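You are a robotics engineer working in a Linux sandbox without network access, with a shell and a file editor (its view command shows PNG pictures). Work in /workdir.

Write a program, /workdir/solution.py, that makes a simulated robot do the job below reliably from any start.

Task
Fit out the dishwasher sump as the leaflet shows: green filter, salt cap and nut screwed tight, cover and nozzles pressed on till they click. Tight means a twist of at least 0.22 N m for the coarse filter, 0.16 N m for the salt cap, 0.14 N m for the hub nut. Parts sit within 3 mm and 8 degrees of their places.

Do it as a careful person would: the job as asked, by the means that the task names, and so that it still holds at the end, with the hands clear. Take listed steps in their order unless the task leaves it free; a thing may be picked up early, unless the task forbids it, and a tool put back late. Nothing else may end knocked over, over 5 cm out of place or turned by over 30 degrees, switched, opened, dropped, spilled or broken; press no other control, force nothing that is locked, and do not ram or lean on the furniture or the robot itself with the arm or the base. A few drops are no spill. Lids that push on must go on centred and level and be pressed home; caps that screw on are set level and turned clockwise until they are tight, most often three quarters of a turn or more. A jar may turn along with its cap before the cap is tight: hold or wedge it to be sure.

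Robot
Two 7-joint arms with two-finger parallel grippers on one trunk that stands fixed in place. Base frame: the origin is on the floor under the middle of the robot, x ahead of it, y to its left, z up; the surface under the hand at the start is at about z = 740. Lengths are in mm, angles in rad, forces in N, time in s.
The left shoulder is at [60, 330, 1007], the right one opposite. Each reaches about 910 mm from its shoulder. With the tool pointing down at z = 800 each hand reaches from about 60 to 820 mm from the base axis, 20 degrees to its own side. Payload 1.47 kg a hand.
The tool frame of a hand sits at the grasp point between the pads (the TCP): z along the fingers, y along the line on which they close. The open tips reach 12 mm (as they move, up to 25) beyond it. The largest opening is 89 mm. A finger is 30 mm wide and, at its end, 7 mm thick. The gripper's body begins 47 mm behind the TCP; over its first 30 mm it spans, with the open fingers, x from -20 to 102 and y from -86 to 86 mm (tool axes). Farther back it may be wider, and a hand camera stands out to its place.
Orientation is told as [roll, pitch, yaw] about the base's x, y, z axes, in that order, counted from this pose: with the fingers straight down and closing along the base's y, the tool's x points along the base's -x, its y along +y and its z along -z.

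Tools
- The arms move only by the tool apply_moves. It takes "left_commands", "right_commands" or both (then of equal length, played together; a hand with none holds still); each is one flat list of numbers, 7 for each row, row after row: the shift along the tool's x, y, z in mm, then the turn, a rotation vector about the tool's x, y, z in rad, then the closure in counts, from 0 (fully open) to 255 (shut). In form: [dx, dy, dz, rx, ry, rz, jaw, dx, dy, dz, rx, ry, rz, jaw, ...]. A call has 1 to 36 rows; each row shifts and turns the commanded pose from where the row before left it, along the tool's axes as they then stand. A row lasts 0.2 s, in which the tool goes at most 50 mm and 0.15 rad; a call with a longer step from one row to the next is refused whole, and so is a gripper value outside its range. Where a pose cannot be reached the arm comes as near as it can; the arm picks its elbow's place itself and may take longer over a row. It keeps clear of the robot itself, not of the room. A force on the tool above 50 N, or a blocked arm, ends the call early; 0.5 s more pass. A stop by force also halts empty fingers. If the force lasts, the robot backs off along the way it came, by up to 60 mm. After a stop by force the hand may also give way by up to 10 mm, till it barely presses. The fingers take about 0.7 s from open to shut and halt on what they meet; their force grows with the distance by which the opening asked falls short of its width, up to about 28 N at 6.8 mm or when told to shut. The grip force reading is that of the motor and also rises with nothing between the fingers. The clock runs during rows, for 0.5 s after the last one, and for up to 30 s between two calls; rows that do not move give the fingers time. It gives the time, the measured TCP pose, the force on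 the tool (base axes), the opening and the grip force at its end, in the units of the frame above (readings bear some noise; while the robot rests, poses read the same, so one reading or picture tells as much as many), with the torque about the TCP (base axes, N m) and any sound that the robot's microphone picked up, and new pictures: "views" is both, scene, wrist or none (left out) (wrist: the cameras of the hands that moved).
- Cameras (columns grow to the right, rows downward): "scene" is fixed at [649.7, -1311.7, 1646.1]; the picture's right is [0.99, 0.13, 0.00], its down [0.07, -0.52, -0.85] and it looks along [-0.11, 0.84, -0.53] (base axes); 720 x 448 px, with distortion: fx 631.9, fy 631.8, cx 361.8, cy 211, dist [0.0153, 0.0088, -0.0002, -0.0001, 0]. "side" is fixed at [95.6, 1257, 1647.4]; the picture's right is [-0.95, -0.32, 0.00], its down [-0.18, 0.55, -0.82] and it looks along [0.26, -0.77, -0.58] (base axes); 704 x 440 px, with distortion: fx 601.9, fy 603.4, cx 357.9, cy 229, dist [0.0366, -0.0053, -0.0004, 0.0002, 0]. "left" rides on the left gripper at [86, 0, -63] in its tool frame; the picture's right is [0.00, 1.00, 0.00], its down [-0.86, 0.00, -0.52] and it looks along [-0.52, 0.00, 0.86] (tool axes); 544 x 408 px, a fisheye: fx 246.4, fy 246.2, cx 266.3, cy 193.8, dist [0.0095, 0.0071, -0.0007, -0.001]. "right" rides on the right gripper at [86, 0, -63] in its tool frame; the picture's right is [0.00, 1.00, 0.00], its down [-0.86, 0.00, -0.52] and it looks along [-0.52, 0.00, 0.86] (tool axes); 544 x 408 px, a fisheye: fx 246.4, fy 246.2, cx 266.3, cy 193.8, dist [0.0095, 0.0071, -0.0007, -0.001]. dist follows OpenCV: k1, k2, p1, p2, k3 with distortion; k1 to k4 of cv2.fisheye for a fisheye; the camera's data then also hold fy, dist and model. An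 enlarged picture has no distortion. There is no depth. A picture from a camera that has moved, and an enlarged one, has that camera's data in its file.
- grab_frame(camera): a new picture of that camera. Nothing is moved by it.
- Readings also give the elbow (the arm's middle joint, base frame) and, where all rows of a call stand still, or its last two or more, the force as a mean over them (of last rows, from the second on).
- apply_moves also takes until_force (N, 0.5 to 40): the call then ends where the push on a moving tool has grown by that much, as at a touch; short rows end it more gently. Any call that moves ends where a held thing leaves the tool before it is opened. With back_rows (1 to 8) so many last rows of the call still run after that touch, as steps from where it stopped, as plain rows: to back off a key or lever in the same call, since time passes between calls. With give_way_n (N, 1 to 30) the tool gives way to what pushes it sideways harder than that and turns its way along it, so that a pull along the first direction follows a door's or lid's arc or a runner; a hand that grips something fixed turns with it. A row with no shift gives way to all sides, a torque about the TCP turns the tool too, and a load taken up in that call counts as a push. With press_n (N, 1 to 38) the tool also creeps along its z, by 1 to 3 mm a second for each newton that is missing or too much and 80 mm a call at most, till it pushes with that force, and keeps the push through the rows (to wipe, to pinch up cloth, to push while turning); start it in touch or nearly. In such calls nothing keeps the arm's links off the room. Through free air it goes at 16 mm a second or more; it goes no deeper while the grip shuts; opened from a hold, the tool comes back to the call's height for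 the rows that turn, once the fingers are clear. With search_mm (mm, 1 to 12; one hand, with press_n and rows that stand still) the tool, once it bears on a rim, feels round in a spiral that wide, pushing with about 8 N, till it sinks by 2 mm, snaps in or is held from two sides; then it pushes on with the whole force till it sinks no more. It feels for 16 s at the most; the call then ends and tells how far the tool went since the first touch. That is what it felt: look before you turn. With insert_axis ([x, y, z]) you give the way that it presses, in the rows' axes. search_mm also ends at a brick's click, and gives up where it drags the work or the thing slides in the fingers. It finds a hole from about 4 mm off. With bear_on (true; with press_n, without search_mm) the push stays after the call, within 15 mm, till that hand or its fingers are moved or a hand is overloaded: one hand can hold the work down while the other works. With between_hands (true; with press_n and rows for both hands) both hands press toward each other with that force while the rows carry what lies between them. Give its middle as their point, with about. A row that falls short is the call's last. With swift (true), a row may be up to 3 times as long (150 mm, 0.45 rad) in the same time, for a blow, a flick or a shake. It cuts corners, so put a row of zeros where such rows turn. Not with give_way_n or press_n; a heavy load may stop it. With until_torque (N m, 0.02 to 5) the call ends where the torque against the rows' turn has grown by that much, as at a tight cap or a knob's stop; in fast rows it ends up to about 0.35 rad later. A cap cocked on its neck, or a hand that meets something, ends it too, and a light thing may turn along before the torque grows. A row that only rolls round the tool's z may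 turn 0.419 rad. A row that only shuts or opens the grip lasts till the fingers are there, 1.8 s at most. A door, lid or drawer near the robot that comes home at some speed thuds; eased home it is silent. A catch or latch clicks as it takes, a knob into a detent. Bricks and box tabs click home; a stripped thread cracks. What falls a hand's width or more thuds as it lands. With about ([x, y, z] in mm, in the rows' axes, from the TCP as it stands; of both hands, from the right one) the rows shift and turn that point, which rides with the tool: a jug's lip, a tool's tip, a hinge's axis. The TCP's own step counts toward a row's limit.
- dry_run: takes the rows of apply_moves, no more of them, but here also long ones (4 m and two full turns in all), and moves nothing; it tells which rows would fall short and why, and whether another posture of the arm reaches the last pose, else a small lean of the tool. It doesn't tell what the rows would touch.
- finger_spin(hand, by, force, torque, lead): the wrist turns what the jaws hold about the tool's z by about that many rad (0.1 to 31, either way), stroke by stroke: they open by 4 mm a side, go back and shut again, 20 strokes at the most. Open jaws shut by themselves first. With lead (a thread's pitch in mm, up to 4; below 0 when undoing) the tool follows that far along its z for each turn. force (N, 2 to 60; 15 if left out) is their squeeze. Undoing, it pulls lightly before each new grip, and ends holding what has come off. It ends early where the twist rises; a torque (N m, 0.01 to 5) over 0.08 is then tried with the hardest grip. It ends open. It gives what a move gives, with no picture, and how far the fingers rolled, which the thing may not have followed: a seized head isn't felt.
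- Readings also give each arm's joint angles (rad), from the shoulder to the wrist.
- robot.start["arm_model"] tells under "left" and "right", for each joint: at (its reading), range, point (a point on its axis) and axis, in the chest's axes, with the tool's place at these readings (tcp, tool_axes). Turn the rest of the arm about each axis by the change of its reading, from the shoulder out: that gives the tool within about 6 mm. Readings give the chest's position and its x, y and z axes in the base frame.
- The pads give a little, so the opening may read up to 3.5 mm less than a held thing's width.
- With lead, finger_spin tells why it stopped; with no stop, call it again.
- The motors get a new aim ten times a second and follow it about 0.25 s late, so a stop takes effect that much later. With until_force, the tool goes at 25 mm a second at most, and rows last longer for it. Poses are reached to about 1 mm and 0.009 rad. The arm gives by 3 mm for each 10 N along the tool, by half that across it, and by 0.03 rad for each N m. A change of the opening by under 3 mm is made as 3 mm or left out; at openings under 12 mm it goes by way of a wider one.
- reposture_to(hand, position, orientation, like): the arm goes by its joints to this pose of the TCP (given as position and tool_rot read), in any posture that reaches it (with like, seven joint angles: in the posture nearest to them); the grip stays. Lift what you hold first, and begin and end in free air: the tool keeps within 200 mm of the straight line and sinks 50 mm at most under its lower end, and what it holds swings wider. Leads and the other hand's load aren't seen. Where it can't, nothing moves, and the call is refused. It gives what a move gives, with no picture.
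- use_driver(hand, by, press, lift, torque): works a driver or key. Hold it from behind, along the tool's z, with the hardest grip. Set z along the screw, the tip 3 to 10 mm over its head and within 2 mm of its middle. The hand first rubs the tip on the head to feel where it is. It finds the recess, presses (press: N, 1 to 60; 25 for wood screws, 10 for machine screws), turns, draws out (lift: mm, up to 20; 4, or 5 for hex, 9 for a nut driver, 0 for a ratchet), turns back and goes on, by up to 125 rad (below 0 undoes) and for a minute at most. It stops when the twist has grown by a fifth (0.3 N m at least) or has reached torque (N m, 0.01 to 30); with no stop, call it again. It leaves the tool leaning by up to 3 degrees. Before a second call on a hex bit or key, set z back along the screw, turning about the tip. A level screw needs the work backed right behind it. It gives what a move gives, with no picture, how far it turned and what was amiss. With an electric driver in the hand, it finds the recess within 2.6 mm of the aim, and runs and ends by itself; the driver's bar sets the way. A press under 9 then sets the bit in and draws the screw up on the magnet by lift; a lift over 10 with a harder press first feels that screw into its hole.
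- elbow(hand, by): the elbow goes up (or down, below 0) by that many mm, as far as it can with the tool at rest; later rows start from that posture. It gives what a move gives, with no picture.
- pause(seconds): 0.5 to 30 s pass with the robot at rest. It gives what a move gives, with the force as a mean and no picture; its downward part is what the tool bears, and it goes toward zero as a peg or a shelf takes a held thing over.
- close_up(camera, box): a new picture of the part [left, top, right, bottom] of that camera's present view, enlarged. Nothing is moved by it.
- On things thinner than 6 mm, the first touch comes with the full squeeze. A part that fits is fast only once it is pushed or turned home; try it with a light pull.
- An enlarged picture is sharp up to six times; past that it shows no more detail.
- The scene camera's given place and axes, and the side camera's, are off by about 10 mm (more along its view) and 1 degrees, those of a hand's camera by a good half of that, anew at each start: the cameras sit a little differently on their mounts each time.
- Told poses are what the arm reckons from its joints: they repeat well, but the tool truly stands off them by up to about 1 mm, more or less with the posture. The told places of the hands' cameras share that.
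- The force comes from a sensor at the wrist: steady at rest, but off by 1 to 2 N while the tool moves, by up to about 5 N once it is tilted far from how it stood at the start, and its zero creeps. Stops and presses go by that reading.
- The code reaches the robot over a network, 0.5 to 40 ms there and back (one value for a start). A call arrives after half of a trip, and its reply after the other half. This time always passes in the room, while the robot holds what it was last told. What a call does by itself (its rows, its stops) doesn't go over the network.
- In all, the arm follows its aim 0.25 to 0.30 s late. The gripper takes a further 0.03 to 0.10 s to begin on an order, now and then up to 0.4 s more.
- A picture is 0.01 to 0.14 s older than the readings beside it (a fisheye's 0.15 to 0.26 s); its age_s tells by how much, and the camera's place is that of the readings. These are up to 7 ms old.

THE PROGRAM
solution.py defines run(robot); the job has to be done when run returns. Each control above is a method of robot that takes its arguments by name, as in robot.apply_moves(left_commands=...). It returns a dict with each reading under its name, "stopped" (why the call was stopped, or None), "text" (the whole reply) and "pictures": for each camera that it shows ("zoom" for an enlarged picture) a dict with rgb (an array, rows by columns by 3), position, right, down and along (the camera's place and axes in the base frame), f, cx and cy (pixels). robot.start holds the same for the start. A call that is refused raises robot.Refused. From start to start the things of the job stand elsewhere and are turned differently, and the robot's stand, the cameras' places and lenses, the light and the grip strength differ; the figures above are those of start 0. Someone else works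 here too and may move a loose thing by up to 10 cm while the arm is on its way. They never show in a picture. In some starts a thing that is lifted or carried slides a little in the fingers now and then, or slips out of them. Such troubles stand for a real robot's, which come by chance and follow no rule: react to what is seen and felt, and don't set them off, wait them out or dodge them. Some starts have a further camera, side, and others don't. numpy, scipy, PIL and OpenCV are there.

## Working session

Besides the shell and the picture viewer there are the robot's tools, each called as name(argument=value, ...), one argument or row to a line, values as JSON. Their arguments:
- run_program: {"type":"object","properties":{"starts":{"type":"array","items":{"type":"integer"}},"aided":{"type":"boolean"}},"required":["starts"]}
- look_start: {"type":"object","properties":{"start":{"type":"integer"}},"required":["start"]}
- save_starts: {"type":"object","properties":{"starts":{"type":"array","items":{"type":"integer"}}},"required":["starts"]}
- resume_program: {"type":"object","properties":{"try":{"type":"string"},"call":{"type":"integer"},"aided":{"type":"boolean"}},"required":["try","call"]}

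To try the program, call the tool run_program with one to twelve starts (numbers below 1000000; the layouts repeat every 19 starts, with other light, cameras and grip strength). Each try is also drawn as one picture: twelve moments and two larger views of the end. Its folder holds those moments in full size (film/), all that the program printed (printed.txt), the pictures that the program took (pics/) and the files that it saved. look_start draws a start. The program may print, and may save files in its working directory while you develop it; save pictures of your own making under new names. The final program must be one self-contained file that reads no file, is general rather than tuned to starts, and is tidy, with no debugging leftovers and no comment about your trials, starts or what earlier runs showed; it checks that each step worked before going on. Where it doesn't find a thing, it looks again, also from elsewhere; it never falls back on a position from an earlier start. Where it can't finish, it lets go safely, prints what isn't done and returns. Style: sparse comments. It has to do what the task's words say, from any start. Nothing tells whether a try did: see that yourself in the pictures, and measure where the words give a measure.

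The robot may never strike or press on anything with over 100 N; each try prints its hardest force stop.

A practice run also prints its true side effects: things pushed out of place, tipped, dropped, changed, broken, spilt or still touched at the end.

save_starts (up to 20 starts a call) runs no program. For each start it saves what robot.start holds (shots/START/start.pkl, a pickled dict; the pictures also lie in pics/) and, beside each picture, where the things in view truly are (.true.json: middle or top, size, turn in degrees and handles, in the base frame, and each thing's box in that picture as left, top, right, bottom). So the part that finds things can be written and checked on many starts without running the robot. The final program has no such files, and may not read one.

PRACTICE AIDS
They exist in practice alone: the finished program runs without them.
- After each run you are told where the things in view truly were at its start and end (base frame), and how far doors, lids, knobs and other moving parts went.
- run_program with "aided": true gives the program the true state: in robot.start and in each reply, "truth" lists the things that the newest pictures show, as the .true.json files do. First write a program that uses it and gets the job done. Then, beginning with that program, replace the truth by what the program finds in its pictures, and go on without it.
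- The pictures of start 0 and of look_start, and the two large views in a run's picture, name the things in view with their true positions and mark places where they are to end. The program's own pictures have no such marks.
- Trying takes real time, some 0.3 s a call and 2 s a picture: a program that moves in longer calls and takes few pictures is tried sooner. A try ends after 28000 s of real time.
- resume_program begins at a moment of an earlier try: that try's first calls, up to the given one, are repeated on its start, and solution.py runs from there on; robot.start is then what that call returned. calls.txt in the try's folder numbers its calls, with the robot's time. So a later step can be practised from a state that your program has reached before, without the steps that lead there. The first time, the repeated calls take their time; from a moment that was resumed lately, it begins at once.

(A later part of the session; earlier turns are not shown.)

```bash
cd /workdir && cat src/e_plan.py
```

```text
# ---------------------------------------------------------------- planning

class Thing:
    """A thing in the room. Once it is fitted, it rides on its base."""

    def __init__(self, kind, pose):
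        self.kind, self.place, self.base, self.drawn = kind, pose, None, None
        self.lost = self.fast = False

    @property
    def pose(self):
        return self.base.pose @ self.place if self.base else self.place

    def put(self, pose, base=None):
        self.place, self.base, self.lost = base.pose.inv() @ pose if base else pose, base, False

    @property
    def centre(self):
        return self.pose(self.kind.shape.centre)

    @property
    def tilt(self):
        return angle(self.pose.axis, Z)

    def relief(self):
        corners = self.pose(self.kind.shape.corners)
        if self.drawn is None or np.abs(corners - self.drawn[0]).max() > 0.7:
            low = np.clip(corners.min(0)[:2] - CORNER, 0, EXTENT - 1).astype(int)
            high = np.clip(corners.max(0)[:2] - CORNER + 2, 1, EXTENT).astype(int)
            heights = self.kind.shape.relief(self.pose, *(np.arange(a, b) for a, b in zip(CORNER + low, CORNER + high)))
            self.drawn = corners, np.s_[low[0]:high[0], low[1]:high[1]], heights
        return self.drawn[1:]


class Terrain:
    """The height of things seen from above, on a grid of 1 mm."""

    def __init__(self, things, floor=TABLE):
        self.plain = np.full(EXTENT, floor, np.float32)
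        for thing in things:
            cells, heights = thing.relief()
            self.plain[cells] = np.maximum(self.plain[cells], heights)
        self.grown = {0: self.plain}

    def height(self, points, margin=0):
        if margin not in self.grown:
            half = round(0.42 * margin + 0.1)
            square = cv2.dilate(self.plain, np.ones((2 * half + 1,) * 2, np.uint8))
            self.grown[margin] = cv2.dilate(square, cv2.getStructuringElement(cv2.MORPH_CROSS, (3, 3)), iterations=margin - half)
        cells = np.clip(np.rint(points[..., :2] - CORNER), 0, EXTENT - 1).astype(int)
        return self.grown[margin][cells[..., 0], cells[..., 1]]

    def gap(self, points, margin):
        """How far the points stay above everything within `margin` of them."""
        return (points[..., 2] - self.height(points, margin)).min(-1)


class Stance:
    """A pose of the tool, reached from `lead` away, with the jaws at `width` and opening by `gape`.

    `leeway` is how far the fingertips may seem to dip into what is under them.
    """

    def __init__(self, tool, width, gape=0.0, cost=0.0, lead=0 * Z, leeway=0.3):
        self.tool, self.width, self.gape, self.cost, self.lead, self.leeway = tool, width, gape, cost, lead, leeway
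        self.hold, self.part, self.hand, self.joints, self.slack, self.agreement = None, None, None, None, 0.0, 0.0

    def on(self, part, cost=0.0, lead=0 * Z):
        """This hold, given in a part's frame, with the part at that pose."""
        stance = Stance(part @ self.tool, self.width, self.gape, self.cost + cost, lead, self.leeway)
        stance.hold, stance.part = self, part
        return stance

    def dearer(self, cost):
        stance = copy.copy(self)
        stance.cost += cost
        return stance

    def nets(self):
        both = [gripper_points(round(min(width, OPEN))) for width in {self.width, self.width + self.gape}]
        return [self.tool(np.concatenate(net)) for net in zip(*both)]

    def crowding(self, terrain):
        """0 in free air, more beside things, and infinite where the gripper would touch them."""
        fingers, body = self.nets()
        for lead in (0 * Z, self.lead) if self.lead.any() else (0 * Z,):
            if terrain.gap(fingers + lead, 1) < -self.leeway or terrain.gap(body + lead, 5) < 2:
                return np.inf
        return 1.0 * (terrain.gap(fingers, 5) < -0.3) + 1.0 * (terrain.gap(body, 15) < 8)


def pinch(width, point, R, offset, depth):
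    """The tool pose that has the point between the pads, `depth` behind the tips and `offset` off their middle."""
    return Pose(point - R @ [offset, 0, reach(width) - depth], R)


def upright_holds(kind, leans):
    """Ways to take a standing part from above, in its own frame."""
    if kind in NOZZLES:
        return [Stance(pinch(18, 13.5 * Z, tool_down(np.pi, 1.5), -12.5, 5.9), 18, gape, cost) for gape, cost in ((12, 0), (6, 1))]
    width, tips = kind.grip
    sites = {PLATE: [(44, np.pi / 2, width, 0)],
             SPRAY_ARM: [(0, 0, width, 0), (45, 0, 41, 1.5), (75, 0, 36.7, 3)]}.get(kind, [(0, 0, width, 0)])
    holds = []
    for (x, yaw, width, cost), lean, offset, gape, flip in itertools.product(sites, leans, (0, 7, -7), (14, 7), (1, -1)):
        rise = (PAD + offset * np.sign(lean)) * abs(np.sin(lean))
        if rise < (kind.height - tips - 2) / 2 and (flip > 0 or x):
            tool = pinch(width, np.array([flip * x, 0, tips + rise]), tool_down(yaw, lean), offset, 0)
            holds.append(Stance(tool, width, gape, cost + 8 * abs(lean) + abs(offset) / 7 + 1.2 * (gape < 14)))
    return sorted(holds, key=lambda hold: hold.cost)


def lying_holds(kind, tilt):
    """Ways to take a part that leans toward its x by `tilt`: across its waist, or a nozzle by its ends."""
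    width, height = kind.waist
    holds = []
    for side, lean, offset, depth, gape in itertools.product((0, np.pi), np.arange(-6, 7) * 0.175, (0, 6, -6, 11, -11),
                                                             (7.5, 5.5, 4), (12, 6)):
        cost = 2 * abs(lean) + abs(offset) / 8 + (7.5 - depth) / 2 + (gape < 12)
        R = turn(-tilt * Y) @ tool_down(side, lean)
        holds.append(Stance(pinch(width, height * Z, R, offset, depth), width, gape, cost))
        if kind in NOZZLES and abs(tilt - np.pi / 2) < 0.15:
            R = turn(-np.pi / 2 * Y) @ tool_down(side + np.pi / 2, lean)
            holds.append(Stance(pinch(22, 11 * Z, R, offset, depth), 22, gape, cost + 1))
    return holds


def landing(kind, hold):
    """How to let go of a held part over a flat floor, so that it rests in its usual way or else in another.

    Gives (cost, its pose over the origin), or None.
    """
    points, found = np.concatenate([net[::3] for net in hold.nets()]), []
    for (rank, tilt), sign, slant in itertools.product(enumerate(kind.tilts[:3]), (1, -1), (0, 0.15, -0.15, 0.3, -0.3, 0.42, -0.42)):
        pose = resting(kind.shape, sign * tilt + slant, 0, 0, 0, 0)
        drop = max(0.0, 1 - pose(points)[:, 2].min())
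        if drop < 6 and (pose @ hold.tool).axis[2] < -0.4:
            found.append((10 * rank + 8 * abs(slant) + 0.4 * drop, pose + drop * Z))
    return min(found, key=lambda each: each[0], default=None)


def lies(pose):
    return abs(pose.axis[2]) < 0.76


def turns_of(kind, pose, count=24):
    """The poses that a grip can't tell from this one. A lying part's x points down."""
    if lies(pose):
        return [Pose(pose.p, turn(bearing(pose.axis) * Z) @ turn(angle(pose.axis, Z) * Y))]
    return [pose.spun(a) for a in np.linspace(0, TAU, 2 if kind.folds == 2 else count, endpoint=False)]


def vantages(hand, point, distance):
    """Ways for the hand's camera to see the point: (tool pose, line of sight, lean, mm farther off than asked)."""
    outward = bearing(point - hand.shoulder)
    leans = [0 * Z, -0.6 * heading(outward + np.pi / 2)] + [0.33 * heading(outward + k * np.pi / 2) for k in range(4)]
    for lean, yaw, farther in itertools.product(leans, outward + np.arange(12) * TAU / 12, (0, 60, 140)):
        R = turn(lean) @ tool_down(yaw)
        ray = R @ turn(-0.1 * Y) @ hand.lens.mount.axis
        yield Pose(point - (distance + farther) * ray - R @ hand.lens.mount.p, R), ray, norm(lean), farther


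def unlike(ray, other):
    """The cost of a line of sight that is too near another one."""
    return 12 * max(0, 0.7 - angle(ray, other))
```

```bash
cd /workdir && cat src/f_robot.py
```

```text
# ---------------------------------------------------------------- getting about and looking round

class Cell:
    """The two hands and what they know of the table."""

    def __init__(self, robot):
        readings = dict(robot.start)
        self.hands = [Hand(robot, side, readings) for side in ("left", "right")]
        self.things, self.table, self.unknown, self.room = [], None, FURNITURE, TABLE
        self.dice, self.daring, self.upset = np.random.default_rng(0), 0.0, False

    def the(self, kind):
        return next((thing for thing in self.things if thing.kind is kind), None)

    def others(self, *things):
        return [thing for thing in self.things if thing not in things and not thing.lost]

    def terrain(self, *without, besides=()):
        return Terrain([*self.others(*without), *besides], np.maximum(self.unknown, self.room))

    def nearest(self, point):
        return min(self.hands, key=lambda hand: norm(point - hand.shoulder))

    def arm_clear(self, hand, terrain, joints):
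        """Which of these postures keep the arm off the things and off the robot itself."""
        limbs, other = hand.chain.limbs(joints), self.hands[hand is self.hands[0]]
        gripper = hand.chain.carry(joints, gripper_points(round(OPEN))[1][::8])
        clear = terrain.gap(limbs, 50) > 50
        for points, post, room in ((limbs, other.shoulder, 215), (limbs, other.home.p, 180), (limbs, MAST, 115),
                                   (gripper, other.shoulder, 150), (gripper, hand.shoulder, 88), (gripper, MAST, 150)):
            clear &= np.linalg.norm((points - post)[..., :2], axis=-1).min(-1) > room
        return clear

    def rate(self, hand, terrain, stances):
        """Gives each stance its posture, and adds to its cost how cramped it is."""
        for stance in stances:
            stance.hand = hand
            stance.cost += stance.crowding(terrain) + self.daring * self.dice.random()
        free = [stance for stance in stances if stance.cost < np.inf]
        if free:
            joints = hand.postures([stance.tool for stance in free])
            leads = hand.chain.near([stance.tool + stance.lead for stance in free], joints)
            slack = np.minimum(hand.chain.slack(joints), hand.chain.slack(leads) + 0.05)
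            fine = self.arm_clear(hand, terrain, np.nan_to_num(joints)) & self.arm_clear(hand, terrain, np.nan_to_num(leads))
            costs = 6 * np.maximum(0.35 - slack, 0) + 0.05 * np.abs(joints - hand.joints).sum(1)
            costs += sum(4 * (np.abs(joints - posture).max(1) < 0.25) for posture in hand.shunned)
            for stance, posture, room, cost in zip(free, joints, slack, np.where(fine & (slack > 0.1), costs, np.inf)):
                stance.joints, stance.slack, stance.cost = posture, room, stance.cost + cost

    def choose(self, hand, terrain, stances, limit=np.inf):
        """The cheapest stance that the hand can take, or None."""
        stances, best = sorted(stances, key=lambda stance: stance.cost), None
        for first in range(0, len(stances), 36):
            batch = [stance for stance in stances[first:first + 36] if stance.cost < limit]
            self.rate(hand, terrain, batch)
            for stance in batch:
                if stance.cost < limit:
                    best, limit = stance, stance.cost
        return best

    def cross(self, hand, goal, joints):
        """Goes up, over and down to the goal, no higher than it must."""
        terrain, chain = self.terrain(hand.load), hand.chain
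        fingers, body = gripper_points(round(hand.width))
        points = np.r_[fingers[::5], body, hand.hold.tool.local(hand.load.kind.shape.points[::3]) if hand.load else body[:0]]
        for level in np.arange(min(hand.aim.p[2], goal.p[2]), 1200, 25):
            (start, first), (end, last) = hand.raised(hand.aim, hand.joints, level), hand.raised(goal, joints, level)
            stops = chain.stops(first, last)
            path = np.concatenate([np.linspace(a, b, 24) for a, b in zip([first] + stops, stops)])
            if terrain.gap(chain.carry(path, points), 15).min() > 16 and terrain.gap(chain.limbs(path), 50).min() > 50:
                if start is not hand.aim:
                    hand.go(hand.aim + min(30, start.p[2] - hand.aim.p[2]) * Z, start)
                with contextlib.suppress(Refusal):
                    hand.glide(end, last)
                    if end is not goal:
                        hand.go(goal + min(30, end.p[2] - goal.p[2]) * Z, goal, pace=30)
                    return
        raise Refusal(f"no free way was found for the {hand.side} hand")

    def park(self, hand):
        if norm(hand.aim.p - hand.home.p) > 20:
            self.cross(hand, hand.home, hand.chain.postures([hand.home])[0])

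    def travel(self, hand, goal, joints):
        """Goes to the goal with the other hand out of the way. A posture that can't be got to is shunned from then on."""
        self.park(self.hands[hand is self.hands[0]])
        hand.shunned.append(joints)
        try:
            self.cross(hand, goal, joints)
        except Refusal:
            self.cross(hand, hand.midway, hand.chain.postures([hand.midway])[0])
            self.cross(hand, goal, joints)
        hand.shunned.pop()

    def look(self, hand, point, radius, *subjects):
        """A picture in which all but the subjects count as standing in the way."""
        if hand.load:
            hand.load.put(hand.carried)
        blinds = [(thing.kind.shape, thing.pose) for thing in self.others(*subjects)
                  if thing.kind not in FIXTURES[1:] and norm(thing.centre - point) < thing.kind.shape.radius + radius + 80]
        return hand.look(point, radius, blinds)

    def go_see(self, hand, point, distance, wish, *subjects):
        """Goes to the vantage that `wish(tool, line of sight)` likes best."""
        hand.set_jaws(OPEN)
        around, stances = self.terrain(*subjects), []
        for tool, ray, lean, farther in vantages(hand, point, distance):
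            hidden = around.gap(point - np.outer(np.arange(12, distance, 6), ray), 5) < 0
            stances.append(Stance(tool, OPEN, cost=wish(tool, ray) + lean + farther / 50 + 3 * hidden, lead=-12 * Z))
        stance = self.choose(hand, self.terrain(), stances)
        if not stance:
            raise Setback(f"the {hand.side} hand found no place to look from")
        self.travel(hand, stance.tool, stance.joints)
        hand.rest()

    def visit(self, hand, point, radius, distance, wish, *subjects):
        self.go_see(hand, point, distance, wish, *subjects)
        return self.look(hand, point, radius, *subjects)

    def circle(self, hand, point, radius, distance, *subjects):
        """Two pictures from different sides."""
        first = self.visit(hand, point, radius, distance, lambda tool, ray: 0, *subjects)
        return [first, self.visit(hand, point, radius, distance, lambda tool, ray: unlike(ray, point - first.camera.p), *subjects)]

    def survey(self):
        views = []
        for hand in self.hands:
            for k, y in enumerate((520, 310, 105)):
                for x in (330, 520, 700)[::(-1) ** k]:
                    point = np.array([x, y * hand.outward, TABLE])
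                    views.append(self.visit(hand, point, 175, 450, lambda tool, ray: 6 * abs(angle(ray, -Z) - 0.15), *self.things))
            hand.lens.table = table_tone(views[-9:])
        return Atlas(views)

    def spot(self, atlas, kind, floor, x, y, yaw, tilts):
        """A first fit to pictures from afar: (pose, score)."""
        views = facing(atlas.views, np.array([x, y, floor]), 1 if kind is SUMP else 3)
        known = doubt((30, 30, 8 if kind is SUMP else 2), (0.01, 0.01, 0.3)) if kind in FIXTURES else doubt((5, 5, 3), 0.3)
        return best_fit(kind, rest_poses(kind, x, y, yaw, floor, tilts), views, known, 1.0)

    def free_cells(self, things):
        return self.table & (Terrain(things).plain[::CELL, ::CELL] < TABLE + 1)

    def find_fixture(self, atlas, kind):
        allowed = ndimage.binary_erosion(self.free_cells([] if kind is SUMP else self.others()), iterations=28)
        if kind is LEAFLET:
            allowed = np.outer(atlas.xs > self.the(SUMP).centre[0] + 150, np.ones(len(atlas.ys), bool))
        places = [place for place in atlas.places(kind, TABLE, allowed, 3) if place[0] > 0.3]
        if not places:
            raise Setback(f"the {kind.name} was not seen")
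        if kind is LEAFLET:
            return resting(kind.shape, 0, places[0][3], *places[0][1:3], TABLE)
        fits = [(likeness, *self.spot(atlas, kind, TABLE, *place, [0])) for likeness, *place in places if likeness > 0.6 * places[0][0]]
        pose = max(fits, key=lambda each: 0.3 * each[0] + each[2])[1]
        return Pose([*pose.p[:2], TABLE], turn(pose.yaw * Z))

    def find_parts(self, atlas):
        """Gives the likeliest places to the parts, each place to one: first those that a fit bears out, then the rest."""
        wanted, fixtures = collections.Counter(STEPS), Terrain(self.things)
        allowed = self.free_cells([self.the(SUMP), self.the(LEAFLET)])
        places = [(*place, kind) for kind in wanted for place in atlas.places(kind, TABLE + BOARD, allowed, wanted[kind] + 15)]
        places.sort(key=lambda place: -place[0] - place[4].shape.radius / 300)
        for least, (likeness, x, y, yaw, kind) in itertools.product((LIKELY, 0), places):
            point = np.array([x, y, TABLE])
            if wanted[kind] and Terrain(thing for thing in self.things if thing.kind in STEPS).height(point, 5) == TABLE:
                pose, score = self.spot(atlas, kind, float(fixtures.height(point)), x, y, yaw, kind.tilts[:1])
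                if score > least:
                    wanted[kind] -= 1
                    self.things.append(Thing(kind, pose))
        for kind in wanted.elements():
            self.things.append(Thing(kind, Pose(self.the(SUMP).centre)))
            self.things[-1].lost = True

    def calibrate(self, hand):
        """Finds how the hand's camera sits by looking at the sump from all round, and levels the hand's readings."""
        sump, views = self.the(SUMP), []
        point = sump.pose([0, 0, DECK + 10])

        def fresh(tool, ray):
            nearest = min((norm(turn_of(tool.R @ view.tool.R.T)) for view in views), default=2)
            leaning = min((angle(tool.axis, view.tool.axis) for view in views), default=1)
            return 2 * max(0, 1.1 - nearest) + 12 * max(0, 0.3 - leaning)

        for _ in range(6):
            views.append(self.visit(hand, point, 150, 280, fresh, sump))
        level, lens = doubt((30, 30, 5), (0.003, 0.003, 0.2)), hand.lens
        for start in (0 * Z, 10 * Z, -10 * Z, 8 * X, -8 * X, 8 * Y, -8 * Y):
            lens.mount = lens.told @ Pose(start)
            pose, _ = fit(SUMP.shape, sump.pose, views, np.geomspace(14, 5, 11), level, None, lens)
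            pose, agreement = fit(SUMP.shape, pose, views, np.geomspace(4, 0.4, 11), level, Pose(pose.p, turn(pose.yaw * Z)), lens)
            if agreement > 0.48:
                break
        else:
            lens.mount = lens.told
            raise Setback(f"the {hand.side} camera did not make out the sump")
        shift = (TABLE - pose.p[2]) * Z if hand is self.hands[0] else sump.pose.p - pose.p
        hand.offset, hand.aim = hand.offset + shift, hand.aim + shift
        sump.put(Pose(pose.p + shift, turn(pose.yaw * Z)))

    def settle(self, part, views):
        """Refits a part with what it rests on taken into account."""
        kind, pose, terrain = part.kind, part.pose, self.terrain(part)
        tilt = min(kind.tilts, key=lambda tilt: abs(tilt - part.tilt))
        if abs(tilt - part.tilt) < 0.12:
            level = pose.turned(swing(pose.axis, turn(bearing(pose.axis) * Z) @ turn(tilt * Y) @ Z), part.centre)
            points = level(kind.shape.points)
            sunk = terrain.gap(points, 0)
            if abs(sunk) < 2.5 and np.ptp(terrain.height(points[points[:, 2] < points[:, 2].min() + 3], 1)) < 1 or (
                    abs(sunk) < 2.5 and abs(tilt - part.tilt) < 0.03):
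                sway = (0.003, 0.003, 0.3)
                part.put(fit(kind.shape, level + -sunk * Z, views, FINE, doubt((5, 5, 0.3), sway))[0])

    def study(self, hand, part):
        """Pins down how a part lies, from near by. False if it isn't where it was thought to be."""
        kind, point, radius = part.kind, part.centre, part.kind.shape.radius
        views = self.circle(hand, point, radius + 18, 145 + 1.1 * radius, part)
        floor, best = float(self.terrain(part).height(point)), (part.pose, 0)
        for tilts in (kind.tilts[:1], kind.tilts[1:], kind.tilts[:1]):
            poses = [part.pose] + rest_poses(kind, *best[0](kind.shape.centre)[:2], part.pose.yaw, floor, tilts)
            best = max(best, best_fit(kind, poses, views, doubt(10, 0.5), 0.3), key=lambda each: each[1])
            if best[1] > SURE:
                break
        if best[1] < LIKELY:
            return False
        part.put(right_way_round(kind.shape, best[0], views) if kind in HOLLOW else best[0])
        self.settle(part, views)
        return True

    def search(self, part):
        """Looks for a part round its last place, and then all over the table."""
        kind, last = part.kind, part.centre
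        for wide in (False, True):
            part.lost = True
            atlas = self.survey() if wide else Atlas(self.circle(self.nearest(last), last, 170, 330, part))
            loose = [thing for thing in self.others() if thing.kind in STEPS and not thing.base]
            free = self.free_cells([self.the(LEAFLET)] + [thing for thing in loose if thing.kind is kind or not wide])
            ground, fits = self.terrain(*loose), []
            for floor in {BOARD, DECK, max(DECK, kind.seat[2])}:
                allowed = free & (np.abs(ground.plain[::CELL, ::CELL] - TABLE - floor) < 10)
                for likeness, x, y, yaw in atlas.places(kind, TABLE + floor, allowed, 12 if wide and floor == BOARD else 3):
                    if likeness > 0.25:
                        fits.append(self.spot(atlas, kind, float(ground.height(np.array([x, y, 0]))), x, y, yaw, kind.tilts))
            for pose, score in sorted(fits, key=lambda each: -each[1])[:3 if wide else 1]:
                part.put(pose)
                if score > SEEN and self.study(self.nearest(part.centre), part):
                    for other in self.others(part):
                        other.lost = other.kind in STEPS and not other.base and norm(other.centre - part.centre) < 12
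                    return
        part.place, part.lost = Pose(last), True
        raise Setback(f"the {kind.name} was not found")
```

```bash
cd /workdir && sed -n 170,330p src/d_arm.py; cat dev/hook.py
```

```text
    def __init__(self, robot, side, readings):
        self.robot, self.side, self.readings = robot, side, readings
        chest = Pose(readings["chest position"], np.array(readings["chest axes"]).T)
        self.chain = Chain(robot.start["arm_model"][side], chest)
        self.shoulder = self.chain.points[0]
        self.outward = np.sign(self.shoulder[1])
        self.home = Pose((250, 520 * self.outward, 1060), tool_down(1.2 * self.outward))
        self.midway = Pose((450, 280 * self.outward, 1060), tool_down(0))
        self.offset = np.zeros(3)
        self.lens = Lens(robot.start["pictures"][side], self.pose)
        self.aim, self.jaw = self.pose, 0
        self.load, self.hold, self.clicks, self.bare, self.shunned = None, None, 0, np.zeros(3), []

    def reading(self, name):
        return np.array(self.readings[f"{self.side}_{name}"], float)

    @property
    def pose(self):
        turned = Rotation.from_euler("xyz", self.reading("tool_rot")).as_matrix()
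        return Pose(self.reading("position") + self.offset, turned @ DOWN)

    @property
    def width(self):
        return float(self.reading("gripper_width"))

    @property
    def joints(self):
        return self.reading("joint angles")

    @property
    def felt(self):
        return self.reading("ft_force") - self.bare

    @property
    def twist(self):
        return self.reading("torque")[2]

    @property
    def carried(self):
        return self.pose @ self.hold.tool.inv()

    def postures(self, poses):
        """Postures for these tool poses, near the present one where that leaves room."""
        near = self.chain.near(poses, self.joints)
        poor = np.flatnonzero((self.chain.slack(near) < 0.35) | (np.nan_to_num(np.abs(near - self.joints)).max(1) > 1.0))
        if len(poor):
            near[poor] = self.chain.postures([poses[k] for k in poor])
        return near

    def raised(self, pose, joints, level):
        """The pose lifted toward this level as far as the joints allow, and drawn in if need be: (pose, posture)."""
        poses = [pose]
        for z in np.arange(level, pose.p[2], -25)[::-1]:
            lifted = pose + (z - pose.p[2]) * Z
            wrist = lifted.p - 230 * pose.axis - self.shoulder
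            excess = norm(wrist[:2]) - np.sqrt(max(700 ** 2 - wrist[2] ** 2, 0))
            poses.append(lifted + -max(excess, 0) * unit(wrist * [1, 1, 0]))
        postures = self.chain.near(poses, joints)
        top = np.argmin(np.r_[self.chain.slack(postures[1:]) > -0.1, False])
        return poses[top], postures[top] if top else joints

    def call(self, control, aim, **arguments):
        try:
            reply = getattr(self.robot, control)(**arguments)
        except self.robot.Refused as refusal:
            raise Refusal(f"the robot refused a move ({refusal})")
        self.readings.update(reply)
        self.clicks += sum("heard" in text and ("snap" in text or "click" in text) for text in reply["text"].splitlines())
        now = self.pose
        kept = not reply["stopped"] and norm(aim.p - now.p) < 2.5 and norm(turn_of(aim.R @ now.R.T)) < 0.03
        self.aim = aim if kept else now
        if self.load and abs(self.width - self.hold.width) > 2.5:
            self.load.lost, self.hold.width = self.width < 1.5, self.width
            raise Setback(f"the {self.load.kind.name} slipped {'from' if self.load.lost else 'in'} the fingers")
        return reply["stopped"]

    def play(self, path, **options):
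        """Runs the tool through these poses, one row each, and tells why it stopped early, if it did."""
        for first in range(0, len(path), 36):
            poses, rows = path[first:first + 36], []
            for before, after in zip([self.aim] + poses, poses):
                rows += [*before.local(after.p), *turn_of(before.R.T @ after.R), self.jaw]
            options[f"{self.side}_commands"] = [float(v) for v in rows]
            stopped = self.call("apply_moves", poses[-1], **options)
            if stopped or self.aim is not poses[-1]:
                return stopped

    def move(self, goal, pace=45.0, **options):
        return self.play(line(self.aim, goal, pace), **options)

    def go(self, *poses, pace=45.0):
        """Moves through free air, and makes sure that it got there."""
        path = [step for start, goal in zip((self.aim,) + poses, poses) for step in line(start, goal, pace)]
        if self.play(path):
            raise Setback(f"the {self.side} hand was stopped on its way")
        if norm(self.pose.p - poses[-1].p) > 2.5:
            self.move(poses[-1], pace)
        if norm(self.pose.p - poses[-1].p) > 8:
            raise Setback(f"the {self.side} hand fell short of its goal")

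    def tare(self):
        self.bare = self.reading("ft_force")

    def bear(self, force, shift=0 * Z, give=0.12):
        """One short step toward pushing straight down with this force, giving way sideways by `give` mm for each N."""
        side = self.felt * [1, 1, 0]
        aim = self.aim + (shift + give * side * (norm(side) > 1) - np.clip(0.35 * (force - self.felt[2]), -6, 2.5) * Z)
        if not self.play([aim]):
            self.aim = aim

    def sink(self, seat, force, beyond=3.0):
        """Goes down toward the height `seat` till something clicks, or till this force takes it no further."""
        clicks, stalls = self.clicks, 0
        for _ in range(70):
            before = self.pose.p[2]
            if self.clicks > clicks or before < seat - beyond or stalls >= (1 if before < seat + 1.5 and force < 10 else 4):
                break
            self.bear(force + 2)
            stalls = stalls + 1 if self.felt[2] > force and before - self.pose.p[2] < 0.4 else 0

    def ease_off(self):
        for _ in range(8):
            if self.felt[2] > 1.5 or norm(self.felt[:2]) > 2.5:
                self.bear(-1)

    def set_jaws(self, width):
        jaw = int(np.clip(round((OPEN - width) / 0.349), 0, 255))
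        if jaw != self.jaw:
            self.jaw = jaw
            self.play([self.aim])

    def rest(self, seconds=0.6):
        self.call("pause", self.aim, seconds=seconds)

    def glide(self, goal, joints):
        stops = self.chain.stops(self.joints, joints)
        poses = [Pose(p, R) for p, R in zip(*self.chain.forward(np.array(stops))[:2])][:-1] + [goal]
        for pose, like in zip(poses, stops):
            orientation = Rotation.from_matrix(pose.R @ DOWN.T).as_euler("xyz")
            if self.call("reposture_to", pose, hand=self.side, position=(pose.p - self.offset).tolist(),
                         orientation=orientation.tolist(), like=like.tolist()):
                raise Setback(f"the {self.side} arm was stopped on its way")

    def look(self, centre, radius, blinds=()):
        """An enlarged picture of a ball in the room."""
        ball = centre + circle(0 * Z, radius, radius)[0] @ swing(Z, centre - self.pose(self.lens.mount.p)).T
        picture = self.robot.close_up(camera=self.side, box=self.lens.box(self.pose.local(ball)))["pictures"]["zoom"]
        tool = Pose(self.pose.p, axes_of(picture) @ self.lens.told.R.T)
        return View(picture, tool, self.lens, [(finger_shape(self.width), tool), *blinds])


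def line(start, goal, pace):
    twist = turn_of(start.R.T @ goal.R)
    n = max(1, int(np.ceil(max(norm(goal.p - start.p) / pace, norm(twist) / 0.14))))
    return [Pose(start.p + (goal.p - start.p) * k / n, start.R @ turn(twist * k / n)) for k in range(1, n)] + [goal]


# ---- development logging (not part of the final program)
import pickle, sys, os, time, json, traceback
np.set_printoptions(precision=2, suppress=True, linewidth=220)
KINDS = {k.name: k for k in FIXTURES + STEPS}
SHAPE_NAME = {id(k.shape): k.name for k in FIXTURES + STEPS}; SHAPE_NAME[id(SOCKET)] = 'socket'
DEV = dict(calls=0, pics=0, views=[], fits=[], t0=time.process_time(), rd={})
def log(*a):
    with open('log.txt', 'a') as f: print('%4d %6.1f' % (DEV['calls'], DEV['rd'].get('time', 0)), *a, file=f)
def ps(p): return '%s tilt %.1f>%.0f yaw %.1f' % (p.p, np.degrees(angle(p.axis, Z)), np.degrees(bearing(p.axis)), np.degrees(p.yaw))
def raw(p): return p.p.copy(), p.R.copy()
class Proxy:
    def __init__(s, robot): s.r = robot; s.start = robot.start; s.Refused = robot.Refused
    def __getattr__(s, name):
        def f(**kw):
            DEV['calls'] += 1
            try: r = getattr(s.r, name)(**kw)
            except s.r.Refused as e:
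                log('   REFUSED', name, e, np.array(DEV['rd'].get(str(kw.get('hand')) + '_joint angles', 0)), np.array(kw.get('like', 0)), np.array(kw.get('position', 0))); raise
            if name == 'close_up': return r
            DEV['rd'] = r
            side = kw.get('hand') or ('left' if 'left_commands' in kw else 'right' if 'right_commands' in kw else None)
            extra = [l for l in r['text'].split('\n') if not l.startswith(('time', 'head pan', 'left_', 'right_', 'chest', 'left joints', 'right joints'))]
            if side:
                opt = {k: (round(v, 2) if isinstance(v, float) else v) for k, v in kw.items() if k in ('until_force', 'until_torque', 'press_n', 'search_mm')}
                log('      .', side[0], name[:5], len(kw.get(side + '_commands', [])) // 7, opt or '', np.array(r[side + '_position']), 'F', np.array(r[side + '_ft_force']),
                    'Tz', r[side + '_torque'][2], 'w', r[side + '_gripper_width'], ' / '.join(extra)[:200])
            elif extra: log('      .', name, ' / '.join(extra)[:200])
            return r
        return f
_look = Hand.look
def _look2(self, centre, radius, blinds=()):
    v = _look(self, centre, radius, blinds); v.n = len(DEV['views'])
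    cv2.imwrite('v%03d.jpg' % v.n, v.rgb[:, :, ::-1], [cv2.IMWRITE_JPEG_QUALITY, 97, cv2.IMWRITE_JPEG_SAMPLING_FACTOR, cv2.IMWRITE_JPEG_SAMPLING_FACTOR_444])
    DEV['views'].append(dict(side=self.side, f=v.f, centre=v.centre, tool=raw(v.tool), mount=raw(self.lens.mount), told=raw(self.lens.told), width=self.width, call=DEV['calls'],
                             by=[f.name for f in traceback.extract_stack()[-6:-1]], blinds=[(SHAPE_NAME[id(s)], raw(p)) for s, p in blinds]))
    return v
Hand.look = _look2
def note_fit(by, name, start, pose, score, views):
    DEV['fits'].append(dict(by=by, name=name, start=raw(start), pose=raw(pose), score=score, views=[v.n for v in views], call=DEV['calls']))
    c = KINDS[name].shape.centre if name in KINDS else 0 * Z
    log('    fit#%d' % (len(DEV['fits']) - 1), by, name, 'v', [v.n for v in views], 'score %.2f' % score, ps(pose), 'moved', pose(c) - start(c), np.degrees(turn_of(pose.R @ start.R.T)))
_fit = fit
def fit(shape, pose, views, *a, **k):
    r = _fit(shape, pose, views, *a, **k); by = sys._getframe(1).f_code.co_name
    if by in ('<genexpr>', '<listcomp>'): by = sys._getframe(2).f_code.co_name
    if by not in ('scored',) and (by != 'sight_arm' or r[1] > 0.3): note_fit(by, SHAPE_NAME[id(shape)], pose, r[0], r[1], views)
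    return r
_best_fit = best_fit
def best_fit(kind, poses, views, *a):
    r = _best_fit(kind, poses, views, *a); note_fit(sys._getframe(1).f_code.co_name, kind.name, poses[0], r[0], r[1], views); return r
def show(x):
    if isinstance(x, Thing): return x.kind.name
    if isinstance(x, Hand): return x.side
    if isinstance(x, Kind): return x.name
    if isinstance(x, Pose): return ps(x)
    if isinstance(x, Stance): return '<%s cost %.1f %s w %.0f+%.0f q %s>' % (x.hand and x.hand.side, x.cost, ps(Pose(x.tool.p, x.tool.R @ DOWN.T)), x.width, x.gape, x.joints)
    if isinstance(x, tuple): return ' '.join(show(y) for y in x)
    if isinstance(x, (bool, np.bool_, float)) or x is None: return str(x)
    return ''
def trace(name):
    f = getattr(Job, name)
    def g(self, *a, **k):
        log('>', name, show(a)); t = time.process_time()
        try: r = f(self, *a, **k)
        except Setback as e:
            log('  ! SETBACK in', name, e); raise
        if r is not None or time.process_time() - t > 3: log('<', name, show(r), 'cpu %.1f' % (time.process_time() - t))
        return r
    setattr(Job, name, g)
for _n in 'survey find_fixture find_parts calibrate study search settings detour pick put_down insert plug inspect screw turn_arm dislodge drag bring_out withdraw regain press_home unload'.split(): trace(_n)
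_sink = Hand.sink
def _sink2(self, seat, force, *a):
    c = self.clicks; _sink(self, seat, force, *a); log('    sink', force, 'N: at %+.1f' % (self.pose.p[2] - seat), 'felt', self.felt, 'CLICK' * (self.clicks > c))
Hand.sink = _sink2
def dump(job):
    T = job.things
    state = dict(call=DEV['calls'], table=job.table, room=job.room, things=[(t.kind.name, raw(t.place), T.index(t.base) if t.base else None, t.lost) for t in T], fast=[t.fast for t in T],
                 hands=[(raw(h.lens.told), raw(h.lens.mount), h.offset, h.jaw) for h in job.hands])
    DEV.setdefault('states', []).append(state)
    flush()
def flush():
    pickle.dump({k: DEV.get(k) for k in ('views', 'fits', 'states', 'start')}, open('dev.pkl', 'wb'))
_do = Job.do
def _do2(self, kind):
    dump(self); log('=====', kind.name, 'cpu %.0f' % (time.process_time() - DEV['t0']))
    if len(DEV['states']) > CONFIG.get('steps', 99): raise Setback('dev stop')
    if kind.name in CONFIG.get('upend', {}):
        part = min((t for t in self.things if t.kind is kind and not t.base), key=lambda t: t.lost); saved = kind.tilts
        goal = CONFIG['upend'][kind.name]; goal = goal[DROP['rng'].integers(len(goal))]
        for tilt in [np.degrees(saved[1])] + [goal] * (goal > 100):
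            try:
                if not self.study(self.nearest(part.centre), part): self.search(part)
                kind.tilts = np.radians([tilt]); ok = self.shift(part); log('  UPEND', kind.name, tilt, ok, ps(part.pose))
            except Setback as e: log('  UPEND failed', e); kind.tilts = saved; self.withdraw()
            kind.tilts = saved
        print('UPENDED', kind.name, round(np.degrees(part.tilt))); part.place = Pose([*part.centre[:2], TABLE]); part.lost = True
    _do(self, kind)
Job.do = _do2
_glide = Hand.glide
DROP = dict(rng=np.random.default_rng(), seen=set())
def _glide2(self, goal, joints):
    part = self.load
    if part and id(part) not in DROP['seen'] and CONFIG.get('drop'):
        DROP['seen'].add(id(part))
        if DROP['rng'].random() < CONFIG['drop'] * (0.5 if part.kind in NOZZLES else 1) and part.kind.name in CONFIG.get('only', KINDS):
            stops = self.chain.stops(self.joints, joints)
            path = np.concatenate([np.linspace(a, b, 24) for a, b in zip([self.joints] + stops, stops)])
            f = CONFIG.get('from', 0) + (1 - CONFIG.get('from', 0)) * DROP['rng'].random(); q = path[int(f * len(path))]
            p, R = self.chain.forward(np.array([q]))[:2]
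            _glide(self, Pose(p[0], R[0]), q)
            self.load = None; self.set_jaws(self.hold.width + 12); self.rest(0.6); self.load = part
            log('  DROPPED', part.kind.name, 'f %.2f' % f, ps(self.carried)); print('DROPPED', part.kind.name, self.carried.p.round())
            self.set_jaws(0)
    _glide(self, goal, joints)
Hand.glide = _glide2
CONFIG = json.load(open('/workdir/dev/config.json'))
_run = run
def run(robot):
    robot = Proxy(robot)
    if 'resume' in CONFIG and robot.start.get('time', 0) > 1:
        old = pickle.load(open('/workdir/runs/%s/dev.pkl' % CONFIG['resume'][0], 'rb'))
        state = [s for s in old['states'] if s['call'] == CONFIG['resume'][1]][0]
        now = robot.start; robot.start = old['start']; DEV['calls'] = state['call']
        init = Job.__init__
        def init2(self, robot):
            init(self, robot); self.hands[0].readings.update(now); self.table = state['table']; self.room = state['room']; self.unknown = TABLE
            self.things = [Thing(KINDS[n], Pose(*p)) for n, p, _, _ in state['things']]
            for t, (_, _, b, lost) in zip(self.things, state['things']): t.base, t.lost = None if b is None else self.things[b], lost
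            for t, f in zip(self.things, state['fast']): t.fast = f
            for h, (told, mount, offset, jaw) in zip(self.hands, state['hands']):
                h.lens.told, h.lens.mount, h.offset, h.jaw = Pose(*told), Pose(*mount), offset, jaw; h.aim = h.pose
                h.lens.table = table_tone([type('V', (), dict(rgb=cv2.imread('/workdir/runs/%s/v%03d.jpg' % (CONFIG['resume'][0], n))[:, :, ::-1])) for n, m in enumerate(old['views'][:18]) if m['side'] == h.side])
            for n, p in CONFIG.get('put', {}).items(): self.the(KINDS[n]).put(Pose(p))
            self.skip = sum(t.base is not None for t in self.things)
        Job.__init__ = init2; Job.get_bearings = lambda self: None
        def do3(self, kind):
            self.skip -= 1
            if self.skip < 0: _do2(self, kind)
        Job.do = do3
    DEV['start'] = robot.start
    try: _run(robot)
    except Exception:
        log(traceback.format_exc()); print(traceback.format_exc()[-1500:])
    finally:
        flush(); log('END cpu %.0f' % (time.process_time() - DEV['t0']))
```

```bash
cd /workdir && ls -d runs/058* && grep -n "" runs/058_start151/log.txt | awk -F: '{print}' | grep -n "fine filter" | cut -c1-220 | sed -n 1,80p
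```

```text
runs/058_start150
runs/058_start151
runs/058_start152
runs/058_start153
80:80: 108  157.8     fit#16 spot fine filter v [1, 4, 5] score 0.76 [465.59 419.36 741.33] tilt 13.3>90 yaw 90.5 moved [-0.4  -3.72  0.52] [-10.4   10.53  90.08]
791:791: 693 1039.0 ===== fine filter cpu 217
792:792: 693 1039.0 > study left fine filter
796:796: 700 1049.1     fit#147 study fine filter v [119, 120] score 0.84 [465.23 418.38 745.77] tilt 13.2>86 yaw 90.5 moved [ 0.1  -1.05  4.45] [ 0.14  0.86 -0.21]
797:797: 700 1049.1     fit#148 study fine filter v [119, 120] score 0.84 [465.23 418.38 745.77] tilt 13.2>86 yaw 90.5 moved [ 0.1  -1.05  4.45] [ 0.14  0.86 -0.21]
798:798: 700 1049.1     fit#149 study fine filter v [119, 120] score 0.84 [465.23 418.38 745.77] tilt 13.2>86 yaw 90.5 moved [ 0.1  -1.05  4.45] [ 0.14  0.86 -0.21]
799:799: 700 1049.1     fit#150 right_way_round fine filter v [119, 120] score 0.64 [465.97 418.03 745.88] tilt 13.6>89 yaw 90.7 moved [ 0.34 -0.13  0.07] [-0.43 -0.71  0.29]
800:800: 700 1049.1     fit#151 right_way_round fine filter v [119, 120] score 0.42 [465.22 432.99 805.09] tilt 166.1>-90 yaw 91.1 moved [-0.51  0.56  1.  ] [-0.75 -0.7   0.72]
802:802: 700 1049.1 > detour fine filter 
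804:804: 700 1049.1 > pick fine filter <left cost 2.9 [467.5  439.75 818.9 ] tilt 24.6>81 yaw -105.4 w 55+14 q [-0.41  0.25 -0.02  2.19  0.43  1.    0.6 ]>
810:810: 707 1060.7     fit#152 pick fine filter v [121] score 0.68 [465.64 417.14 745.77] tilt 13.9>89 yaw 92.2 moved [ 0.05 -0.89 -0.07] [-0.67 -0.28  1.76]
825:825: 720 1077.8   UPEND fine filter 85.0 True [474.19 453.83 764.81] tilt 76.1>119 yaw -9.2
826:826: 720 1077.8 > study left fine filter
832:832: 729 1087.5     fit#153 study fine filter v [122, 123] score 0.71 [472.43 455.03 761.9 ] tilt 77.4>122 yaw -5.0 moved [-3.05  0.61 -3.56] [-0.78 -1.19  2.62]
833:833: 729 1087.5     fit#154 study fine filter v [122, 123] score 0.94 [469.17 454.21 766.43] tilt 84.7>119 yaw 108.4 moved [-5.11  1.18 -2.84] [-79.36 138.92  26.92]
834:834: 729 1087.5     fit#155 right_way_round fine filter v [122, 123] score 0.56 [469.54 454.29 766.49] tilt 84.8>119 yaw 108.3 moved [ 0.08 -0.07  0.03] [-0.02 -0.08  0.63]
835:835: 729 1087.5     fit#156 right_way_round fine filter v [122, 123] score 0.42 [440.1  506.89 773.86] tilt 96.4>-61 yaw 110.2 moved [-0.11  0.5   1.31] [0.99 0.49 0.55]
836:836: 729 1087.5     fit#157 settle fine filter v [122, 123] score 0.56 [469.55 454.3  766.53] tilt 84.8>119 yaw 108.8 moved [ 0.08 -0.07 -0.14] [0.16 0.09 0.65]
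838:838: 729 1087.5 > detour fine filter 
840:840: 729 1087.5 > pick fine filter <left cost 1.9 [456.32 477.76 784.48] tilt 30.1>-61 yaw 119.4 w 54+12 q [-0.18  0.31  0.03  2.24 -0.65  0.9  -0.71]>
845:845: 735 1100.1     fit#158 pick fine filter v [124] score 0.52 [469.32 454.41 766.85] tilt 84.8>119 yaw 108.8 moved [-0.21  0.12  0.34] [ 0.01  0.01 -0.05]
847:847: 736 1101.7   ! SETBACK in pick the fingers did not close on the fine filter
848:848: 736 1101.7   UPEND failed the fingers did not close on the fine filter
851:851: 737 1103.0 > search fine filter
855:855: 744 1110.2     fit#159 spot fine filter v [126, 125] score 0.94 [418.37 545.16 801.51] tilt 178.9>-6 yaw -0.4 moved [-1.04  1.1   1.51] [179.88  -0.63   1.75]
856:856: 744 1110.2 > study left fine filter
859:859: 750 1119.2     fit#160 study fine filter v [127, 128] score 0.72 [418.24 544.92 800.4 ] tilt 179.1>9 yaw -0.4 moved [-0.26 -0.11 -1.11] [0.25 0.26 0.01]
860:860: 750 1119.2     fit#161 study fine filter v [127, 128] score 0.73 [418.75 545.2  800.58] tilt 179.6>-32 yaw -180.0 moved [-0.05 -0.01 -0.93] [   2.26   -0.5  -179.58]
861:861: 750 1119.2     fit#162 study fine filter v [127, 128] score 0.72 [418.24 544.92 800.4 ] tilt 179.1>9 yaw -0.4 moved [-0.26 -0.11 -1.11] [0.25 0.26 0.01]
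862:862: 750 1119.2     fit#163 right_way_round fine filter v [127, 128] score 0.48 [418.72 545.21 800.56] tilt 179.6>-30 yaw 170.3 moved [-0.01  0.01 -0.02] [ 0.06 -0.06 -9.66]
863:863: 750 1119.2     fit#164 right_way_round fine filter v [127, 128] score 0.42 [420.28 545.02 739.63] tilt 1.9>-178 yaw -180.0 moved [ 0.39 -0.11 -0.97] [ 0.27 -1.53  0.01]
864:864: 750 1119.2     fit#165 settle fine filter v [127, 128] score 0.48 [418.76 545.13 800.52] tilt 179.8>-26 yaw 180.0 moved [-0.05 -0.02  0.52] [-0.11 -0.22 -0.01]
867:867: 750 1119.2 > settings  fine filter
869:869: 750 1119.2 > dislodge fine filter 
870:870: 750 1119.2 > detour fine filter 
872:872: 750 1119.2 > pick fine filter <left cost 11.1 [418.82 537.96 783.87] tilt 30.0>-90 yaw 90.1 w 54+12 q [-0.39  0.15 -0.    2.52 -1.12  0.54 -0.96]>
877:877: 756 1156.8     fit#166 pick fine filter v [129] score 0.60 [419.34 544.75 801.36] tilt 179.6>-123 yaw 179.9 moved [ 0.34 -0.52  0.84] [-0.26  0.45 -0.13]
890:890: 766 1171.0 > study left fine filter
896:896: 775 1180.9     fit#167 study fine filter v [130, 131] score 0.72 [449.5  506.35 764.6 ] tilt 83.5>-120 yaw 150.3 moved [-5.9   0.68 -2.56] [-1.38  0.87  0.71]
897:897: 775 1180.9     fit#168 study fine filter v [130, 131] score 0.72 [449.5  506.35 764.6 ] tilt 83.5>-120 yaw 150.3 moved [-5.9   0.68 -2.56] [-1.38  0.87  0.71]
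898:898: 775 1180.9     fit#169 study fine filter v [130, 131] score 0.72 [449.5  506.35 764.6 ] tilt 83.5>-120 yaw 150.3 moved [-5.9   0.68 -2.56] [-1.38  0.87  0.71]
899:899: 775 1180.9     fit#170 right_way_round fine filter v [130, 131] score 0.49 [449.18 507.8  766.66] tilt 85.1>-121 yaw 149.0 moved [-1.1   1.82  1.24] [-0.94 -4.71 -1.2 ]
900:900: 775 1180.9     fit#171 right_way_round fine filter v [130, 131] score 0.40 [417.57 455.98 772.08] tilt 95.8>58 yaw 148.4 moved [-1.52  0.95  1.05] [ 0.44 -0.53 -1.88]
901:901: 775 1180.9     fit#172 settle fine filter v [130, 131] score 0.38 [448.75 507.32 766.54] tilt 84.9>-120 yaw 150.4 moved [-0.75  0.89 -0.17] [-0.09  0.05  0.08]
903:903: 775 1180.9 > settings  fine filter
905:905: 775 1180.9 > dislodge fine filter 
906:906: 775 1180.9 > detour fine filter 
908:908: 775 1180.9 > pick fine filter <left cost 0.9 [432.06 477.96 782.5 ] tilt 20.1>-120 yaw 60.4 w 54+12 q [-1.41  0.17  1.    2.61 -1.17  0.37 -1.42]>
913:913: 781 1209.7     fit#173 pick fine filter v [132] score 0.42 [447.15 508.86 765.87] tilt 84.2>-118 yaw 152.3 moved [-0.73  1.11 -0.29] [-0.64  0.34  1.86]
916:916: 783 1212.0   ! SETBACK in pick the fingers did not close on the fine filter
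917:917: 783 1212.0   ! SETBACK in dislodge the fingers did not close on the fine filter
927:927: 793 1228.1 > study left fine filter
933:933: 802 1243.4     fit#175 study fine filter v [135, 136] score 0.02 [440.12 474.5  747.14] tilt 5.1>68 yaw -1.3 moved [ 7.18 -4.37  7.82] [  25.9   101.12 -120.75]
934:934: 802 1243.4     fit#176 study fine filter v [135, 136] score 0.02 [444.52 476.27 808.4 ] tilt 176.2>-164 yaw 179.9 moved [ 8.63 -5.61  9.27] [ 92.23 -21.49  19.62]
935:935: 802 1243.4     fit#177 study fine filter v [135, 136] score 0.02 [441.56 471.23 749.23] tilt 8.1>67 yaw 91.1 moved [ 9.23 -6.21  9.73] [-52.37  76.12 -52.32]
937:937: 802 1243.4 > search fine filter
940:940: 808 1251.5     fit#178 spot fine filter v [138, 137] score 0.17 [341.69 465.9  772.7 ] tilt 93.5>102 yaw -80.1 moved [-4.53 -0.82  0.83] [-80.86  65.62  76.15]
941:941: 808 1251.5     fit#179 spot fine filter v [138, 137] score 0.21 [343.03 547.04 740.81] tilt 6.2>-154 yaw 179.9 moved [-1.88 -0.41  0.64] [   8.7     4.32 -179.66]
942:942: 808 1251.5     fit#180 spot fine filter v [137, 138] score 0.26 [456.8  382.52 745.59] tilt 7.4>-108 yaw 9.1 moved [ 3.59  2.85 -2.66] [ 6.82 -2.9   9.28]
965:965: 864 1319.4     fit#181 spot fine filter v [143, 144, 140] score 0.03 [513.6  320.9  771.96] tilt 82.2>-140 yaw -143.1 moved [ 0.71 -2.06 -1.99] [  96.22   35.01 -110.54]
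966:966: 864 1319.4     fit#182 spot fine filter v [149, 153, 152] score 0.52 [ 472.03 -435.62  782.46] tilt 88.5>-176 yaw 160.3 moved [0.12 0.22 5.22] [ 123.82    5.15 -127.1 ]
967:967: 864 1319.4     fit#183 spot fine filter v [152, 151, 149] score 0.01 [ 576.1  -353.92  754.96] tilt 1.1>71 yaw 6.5 moved [ 0.29 -1.39 -0.04] [-0.98  0.39  6.47]
968:968: 864 1319.4     fit#184 spot fine filter v [149, 152, 150] score 0.46 [ 588.73 -407.65  770.74] tilt 86.4>-104 yaw -109.0 moved [ 5.66 -2.75 -5.4 ] [ 76.11  60.2  -81.41]
969:969: 864 1319.4     fit#185 spot fine filter v [146, 155, 145] score 0.18 [473.22  70.57 794.36] tilt 170.7>-81 yaw -92.0 moved [ 0.01  1.78 -5.24] [ 121.28 -125.23   11.62]
970:970: 864 1319.4     fit#186 spot fine filter v [148, 149] score 0.09 [ 417.55 -622.01  774.82] tilt 83.4>179 yaw -170.7 moved [-0.25  0.42  8.26] [ 119.55   -2.1  -134.2 ]
971:971: 864 1319.4     fit#187 spot fine filter v [153, 152, 149] score 0.01 [ 447.21 -354.39  748.86] tilt 11.3>-170 yaw 179.9 moved [-0.57 -1.44  0.28] [  17.38    3.14 -179.04]
972:972: 864 1319.4     fit#188 spot fine filter v [150, 151, 149] score 0.34 [ 699.17 -459.23  749.23] tilt 1.1>-176 yaw -0.0 moved [0.61 0.73 1.22] [ 0.08 -1.08  0.  ]
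973:973: 864 1319.4     fit#189 spot fine filter v [146, 155, 147] score 0.42 [529.12  40.08 819.74] tilt 79.9>108 yaw 112.9 moved [-0.04  4.17 -4.8 ] [-73.41  54.1   88.52]
974:974: 864 1319.4     fit#190 spot fine filter v [155, 156] score 0.58 [655.41 -65.33 825.01] tilt 92.3>178 yaw 76.3 moved [ 3.45 -0.51 -8.03] [-123.67   -9.9   118.42]
975:975: 864 1319.4     fit#191 spot fine filter v [147, 146] score 0.45 [625.04  87.3  836.46] tilt 89.7>-3 yaw 37.0 moved [-3.    1.9   6.84] [ 2.29 89.68 -1.91]
976:976: 864 1319.4 > study right fine filter
979:979: 870 1334.8     fit#192 study fine filter v [157, 158] score 0.41 [654.55 -65.17 826.69] tilt 96.0>176 yaw 57.5 moved [-0.66  1.34 -0.25] [-0.   -3.7  -2.27]
980:980: 870 1334.8     fit#193 study fine filter v [157, 158] score 0.42 [598.82 -63.89 825.64] tilt 81.1>1 yaw -3.4 moved [3.01 1.27 6.48] [  17.23   15.32 -175.13]
981:981: 870 1334.8     fit#194 study fine filter v [157, 158] score 0.41 [654.55 -65.17 826.69] tilt 96.0>176 yaw 57.5 moved [-0.66  1.34 -0.25] [-0.   -3.7  -2.27]
983:983: 870 1334.8 > study right fine filter
986:986: 876 1346.1     fit#195 study fine filter v [159, 160] score 0.35 [ 469.56 -431.46  778.04] tilt 85.0>-171 yaw -109.3 moved [-2.06  1.54 -2.58] [-10.09   2.36   5.62]
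987:987: 876 1346.1     fit#196 study fine filter v [159, 160] score 0.35 [ 469.56 -431.46  778.04] tilt 85.0>-171 yaw -109.3 moved [-2.06  1.54 -2.58] [-10.09   2.36   5.62]
988:988: 876 1346.1     fit#197 study fine filter v [159, 160] score 0.35 [ 469.56 -431.46  778.04] tilt 85.0>-171 yaw -109.3 moved [-2.06  1.54 -2.58] [-10.09   2.36   5.62]
990:990: 876 1346.1 > study right fine filter
993:993: 882 1355.8     fit#198 study fine filter v [161, 162] score 0.34 [ 578.56 -437.2   768.54] tilt 9.4>54 yaw 90.0 moved [-0.24  3.56 25.53] [   7.09  109.86 -133.76]
```

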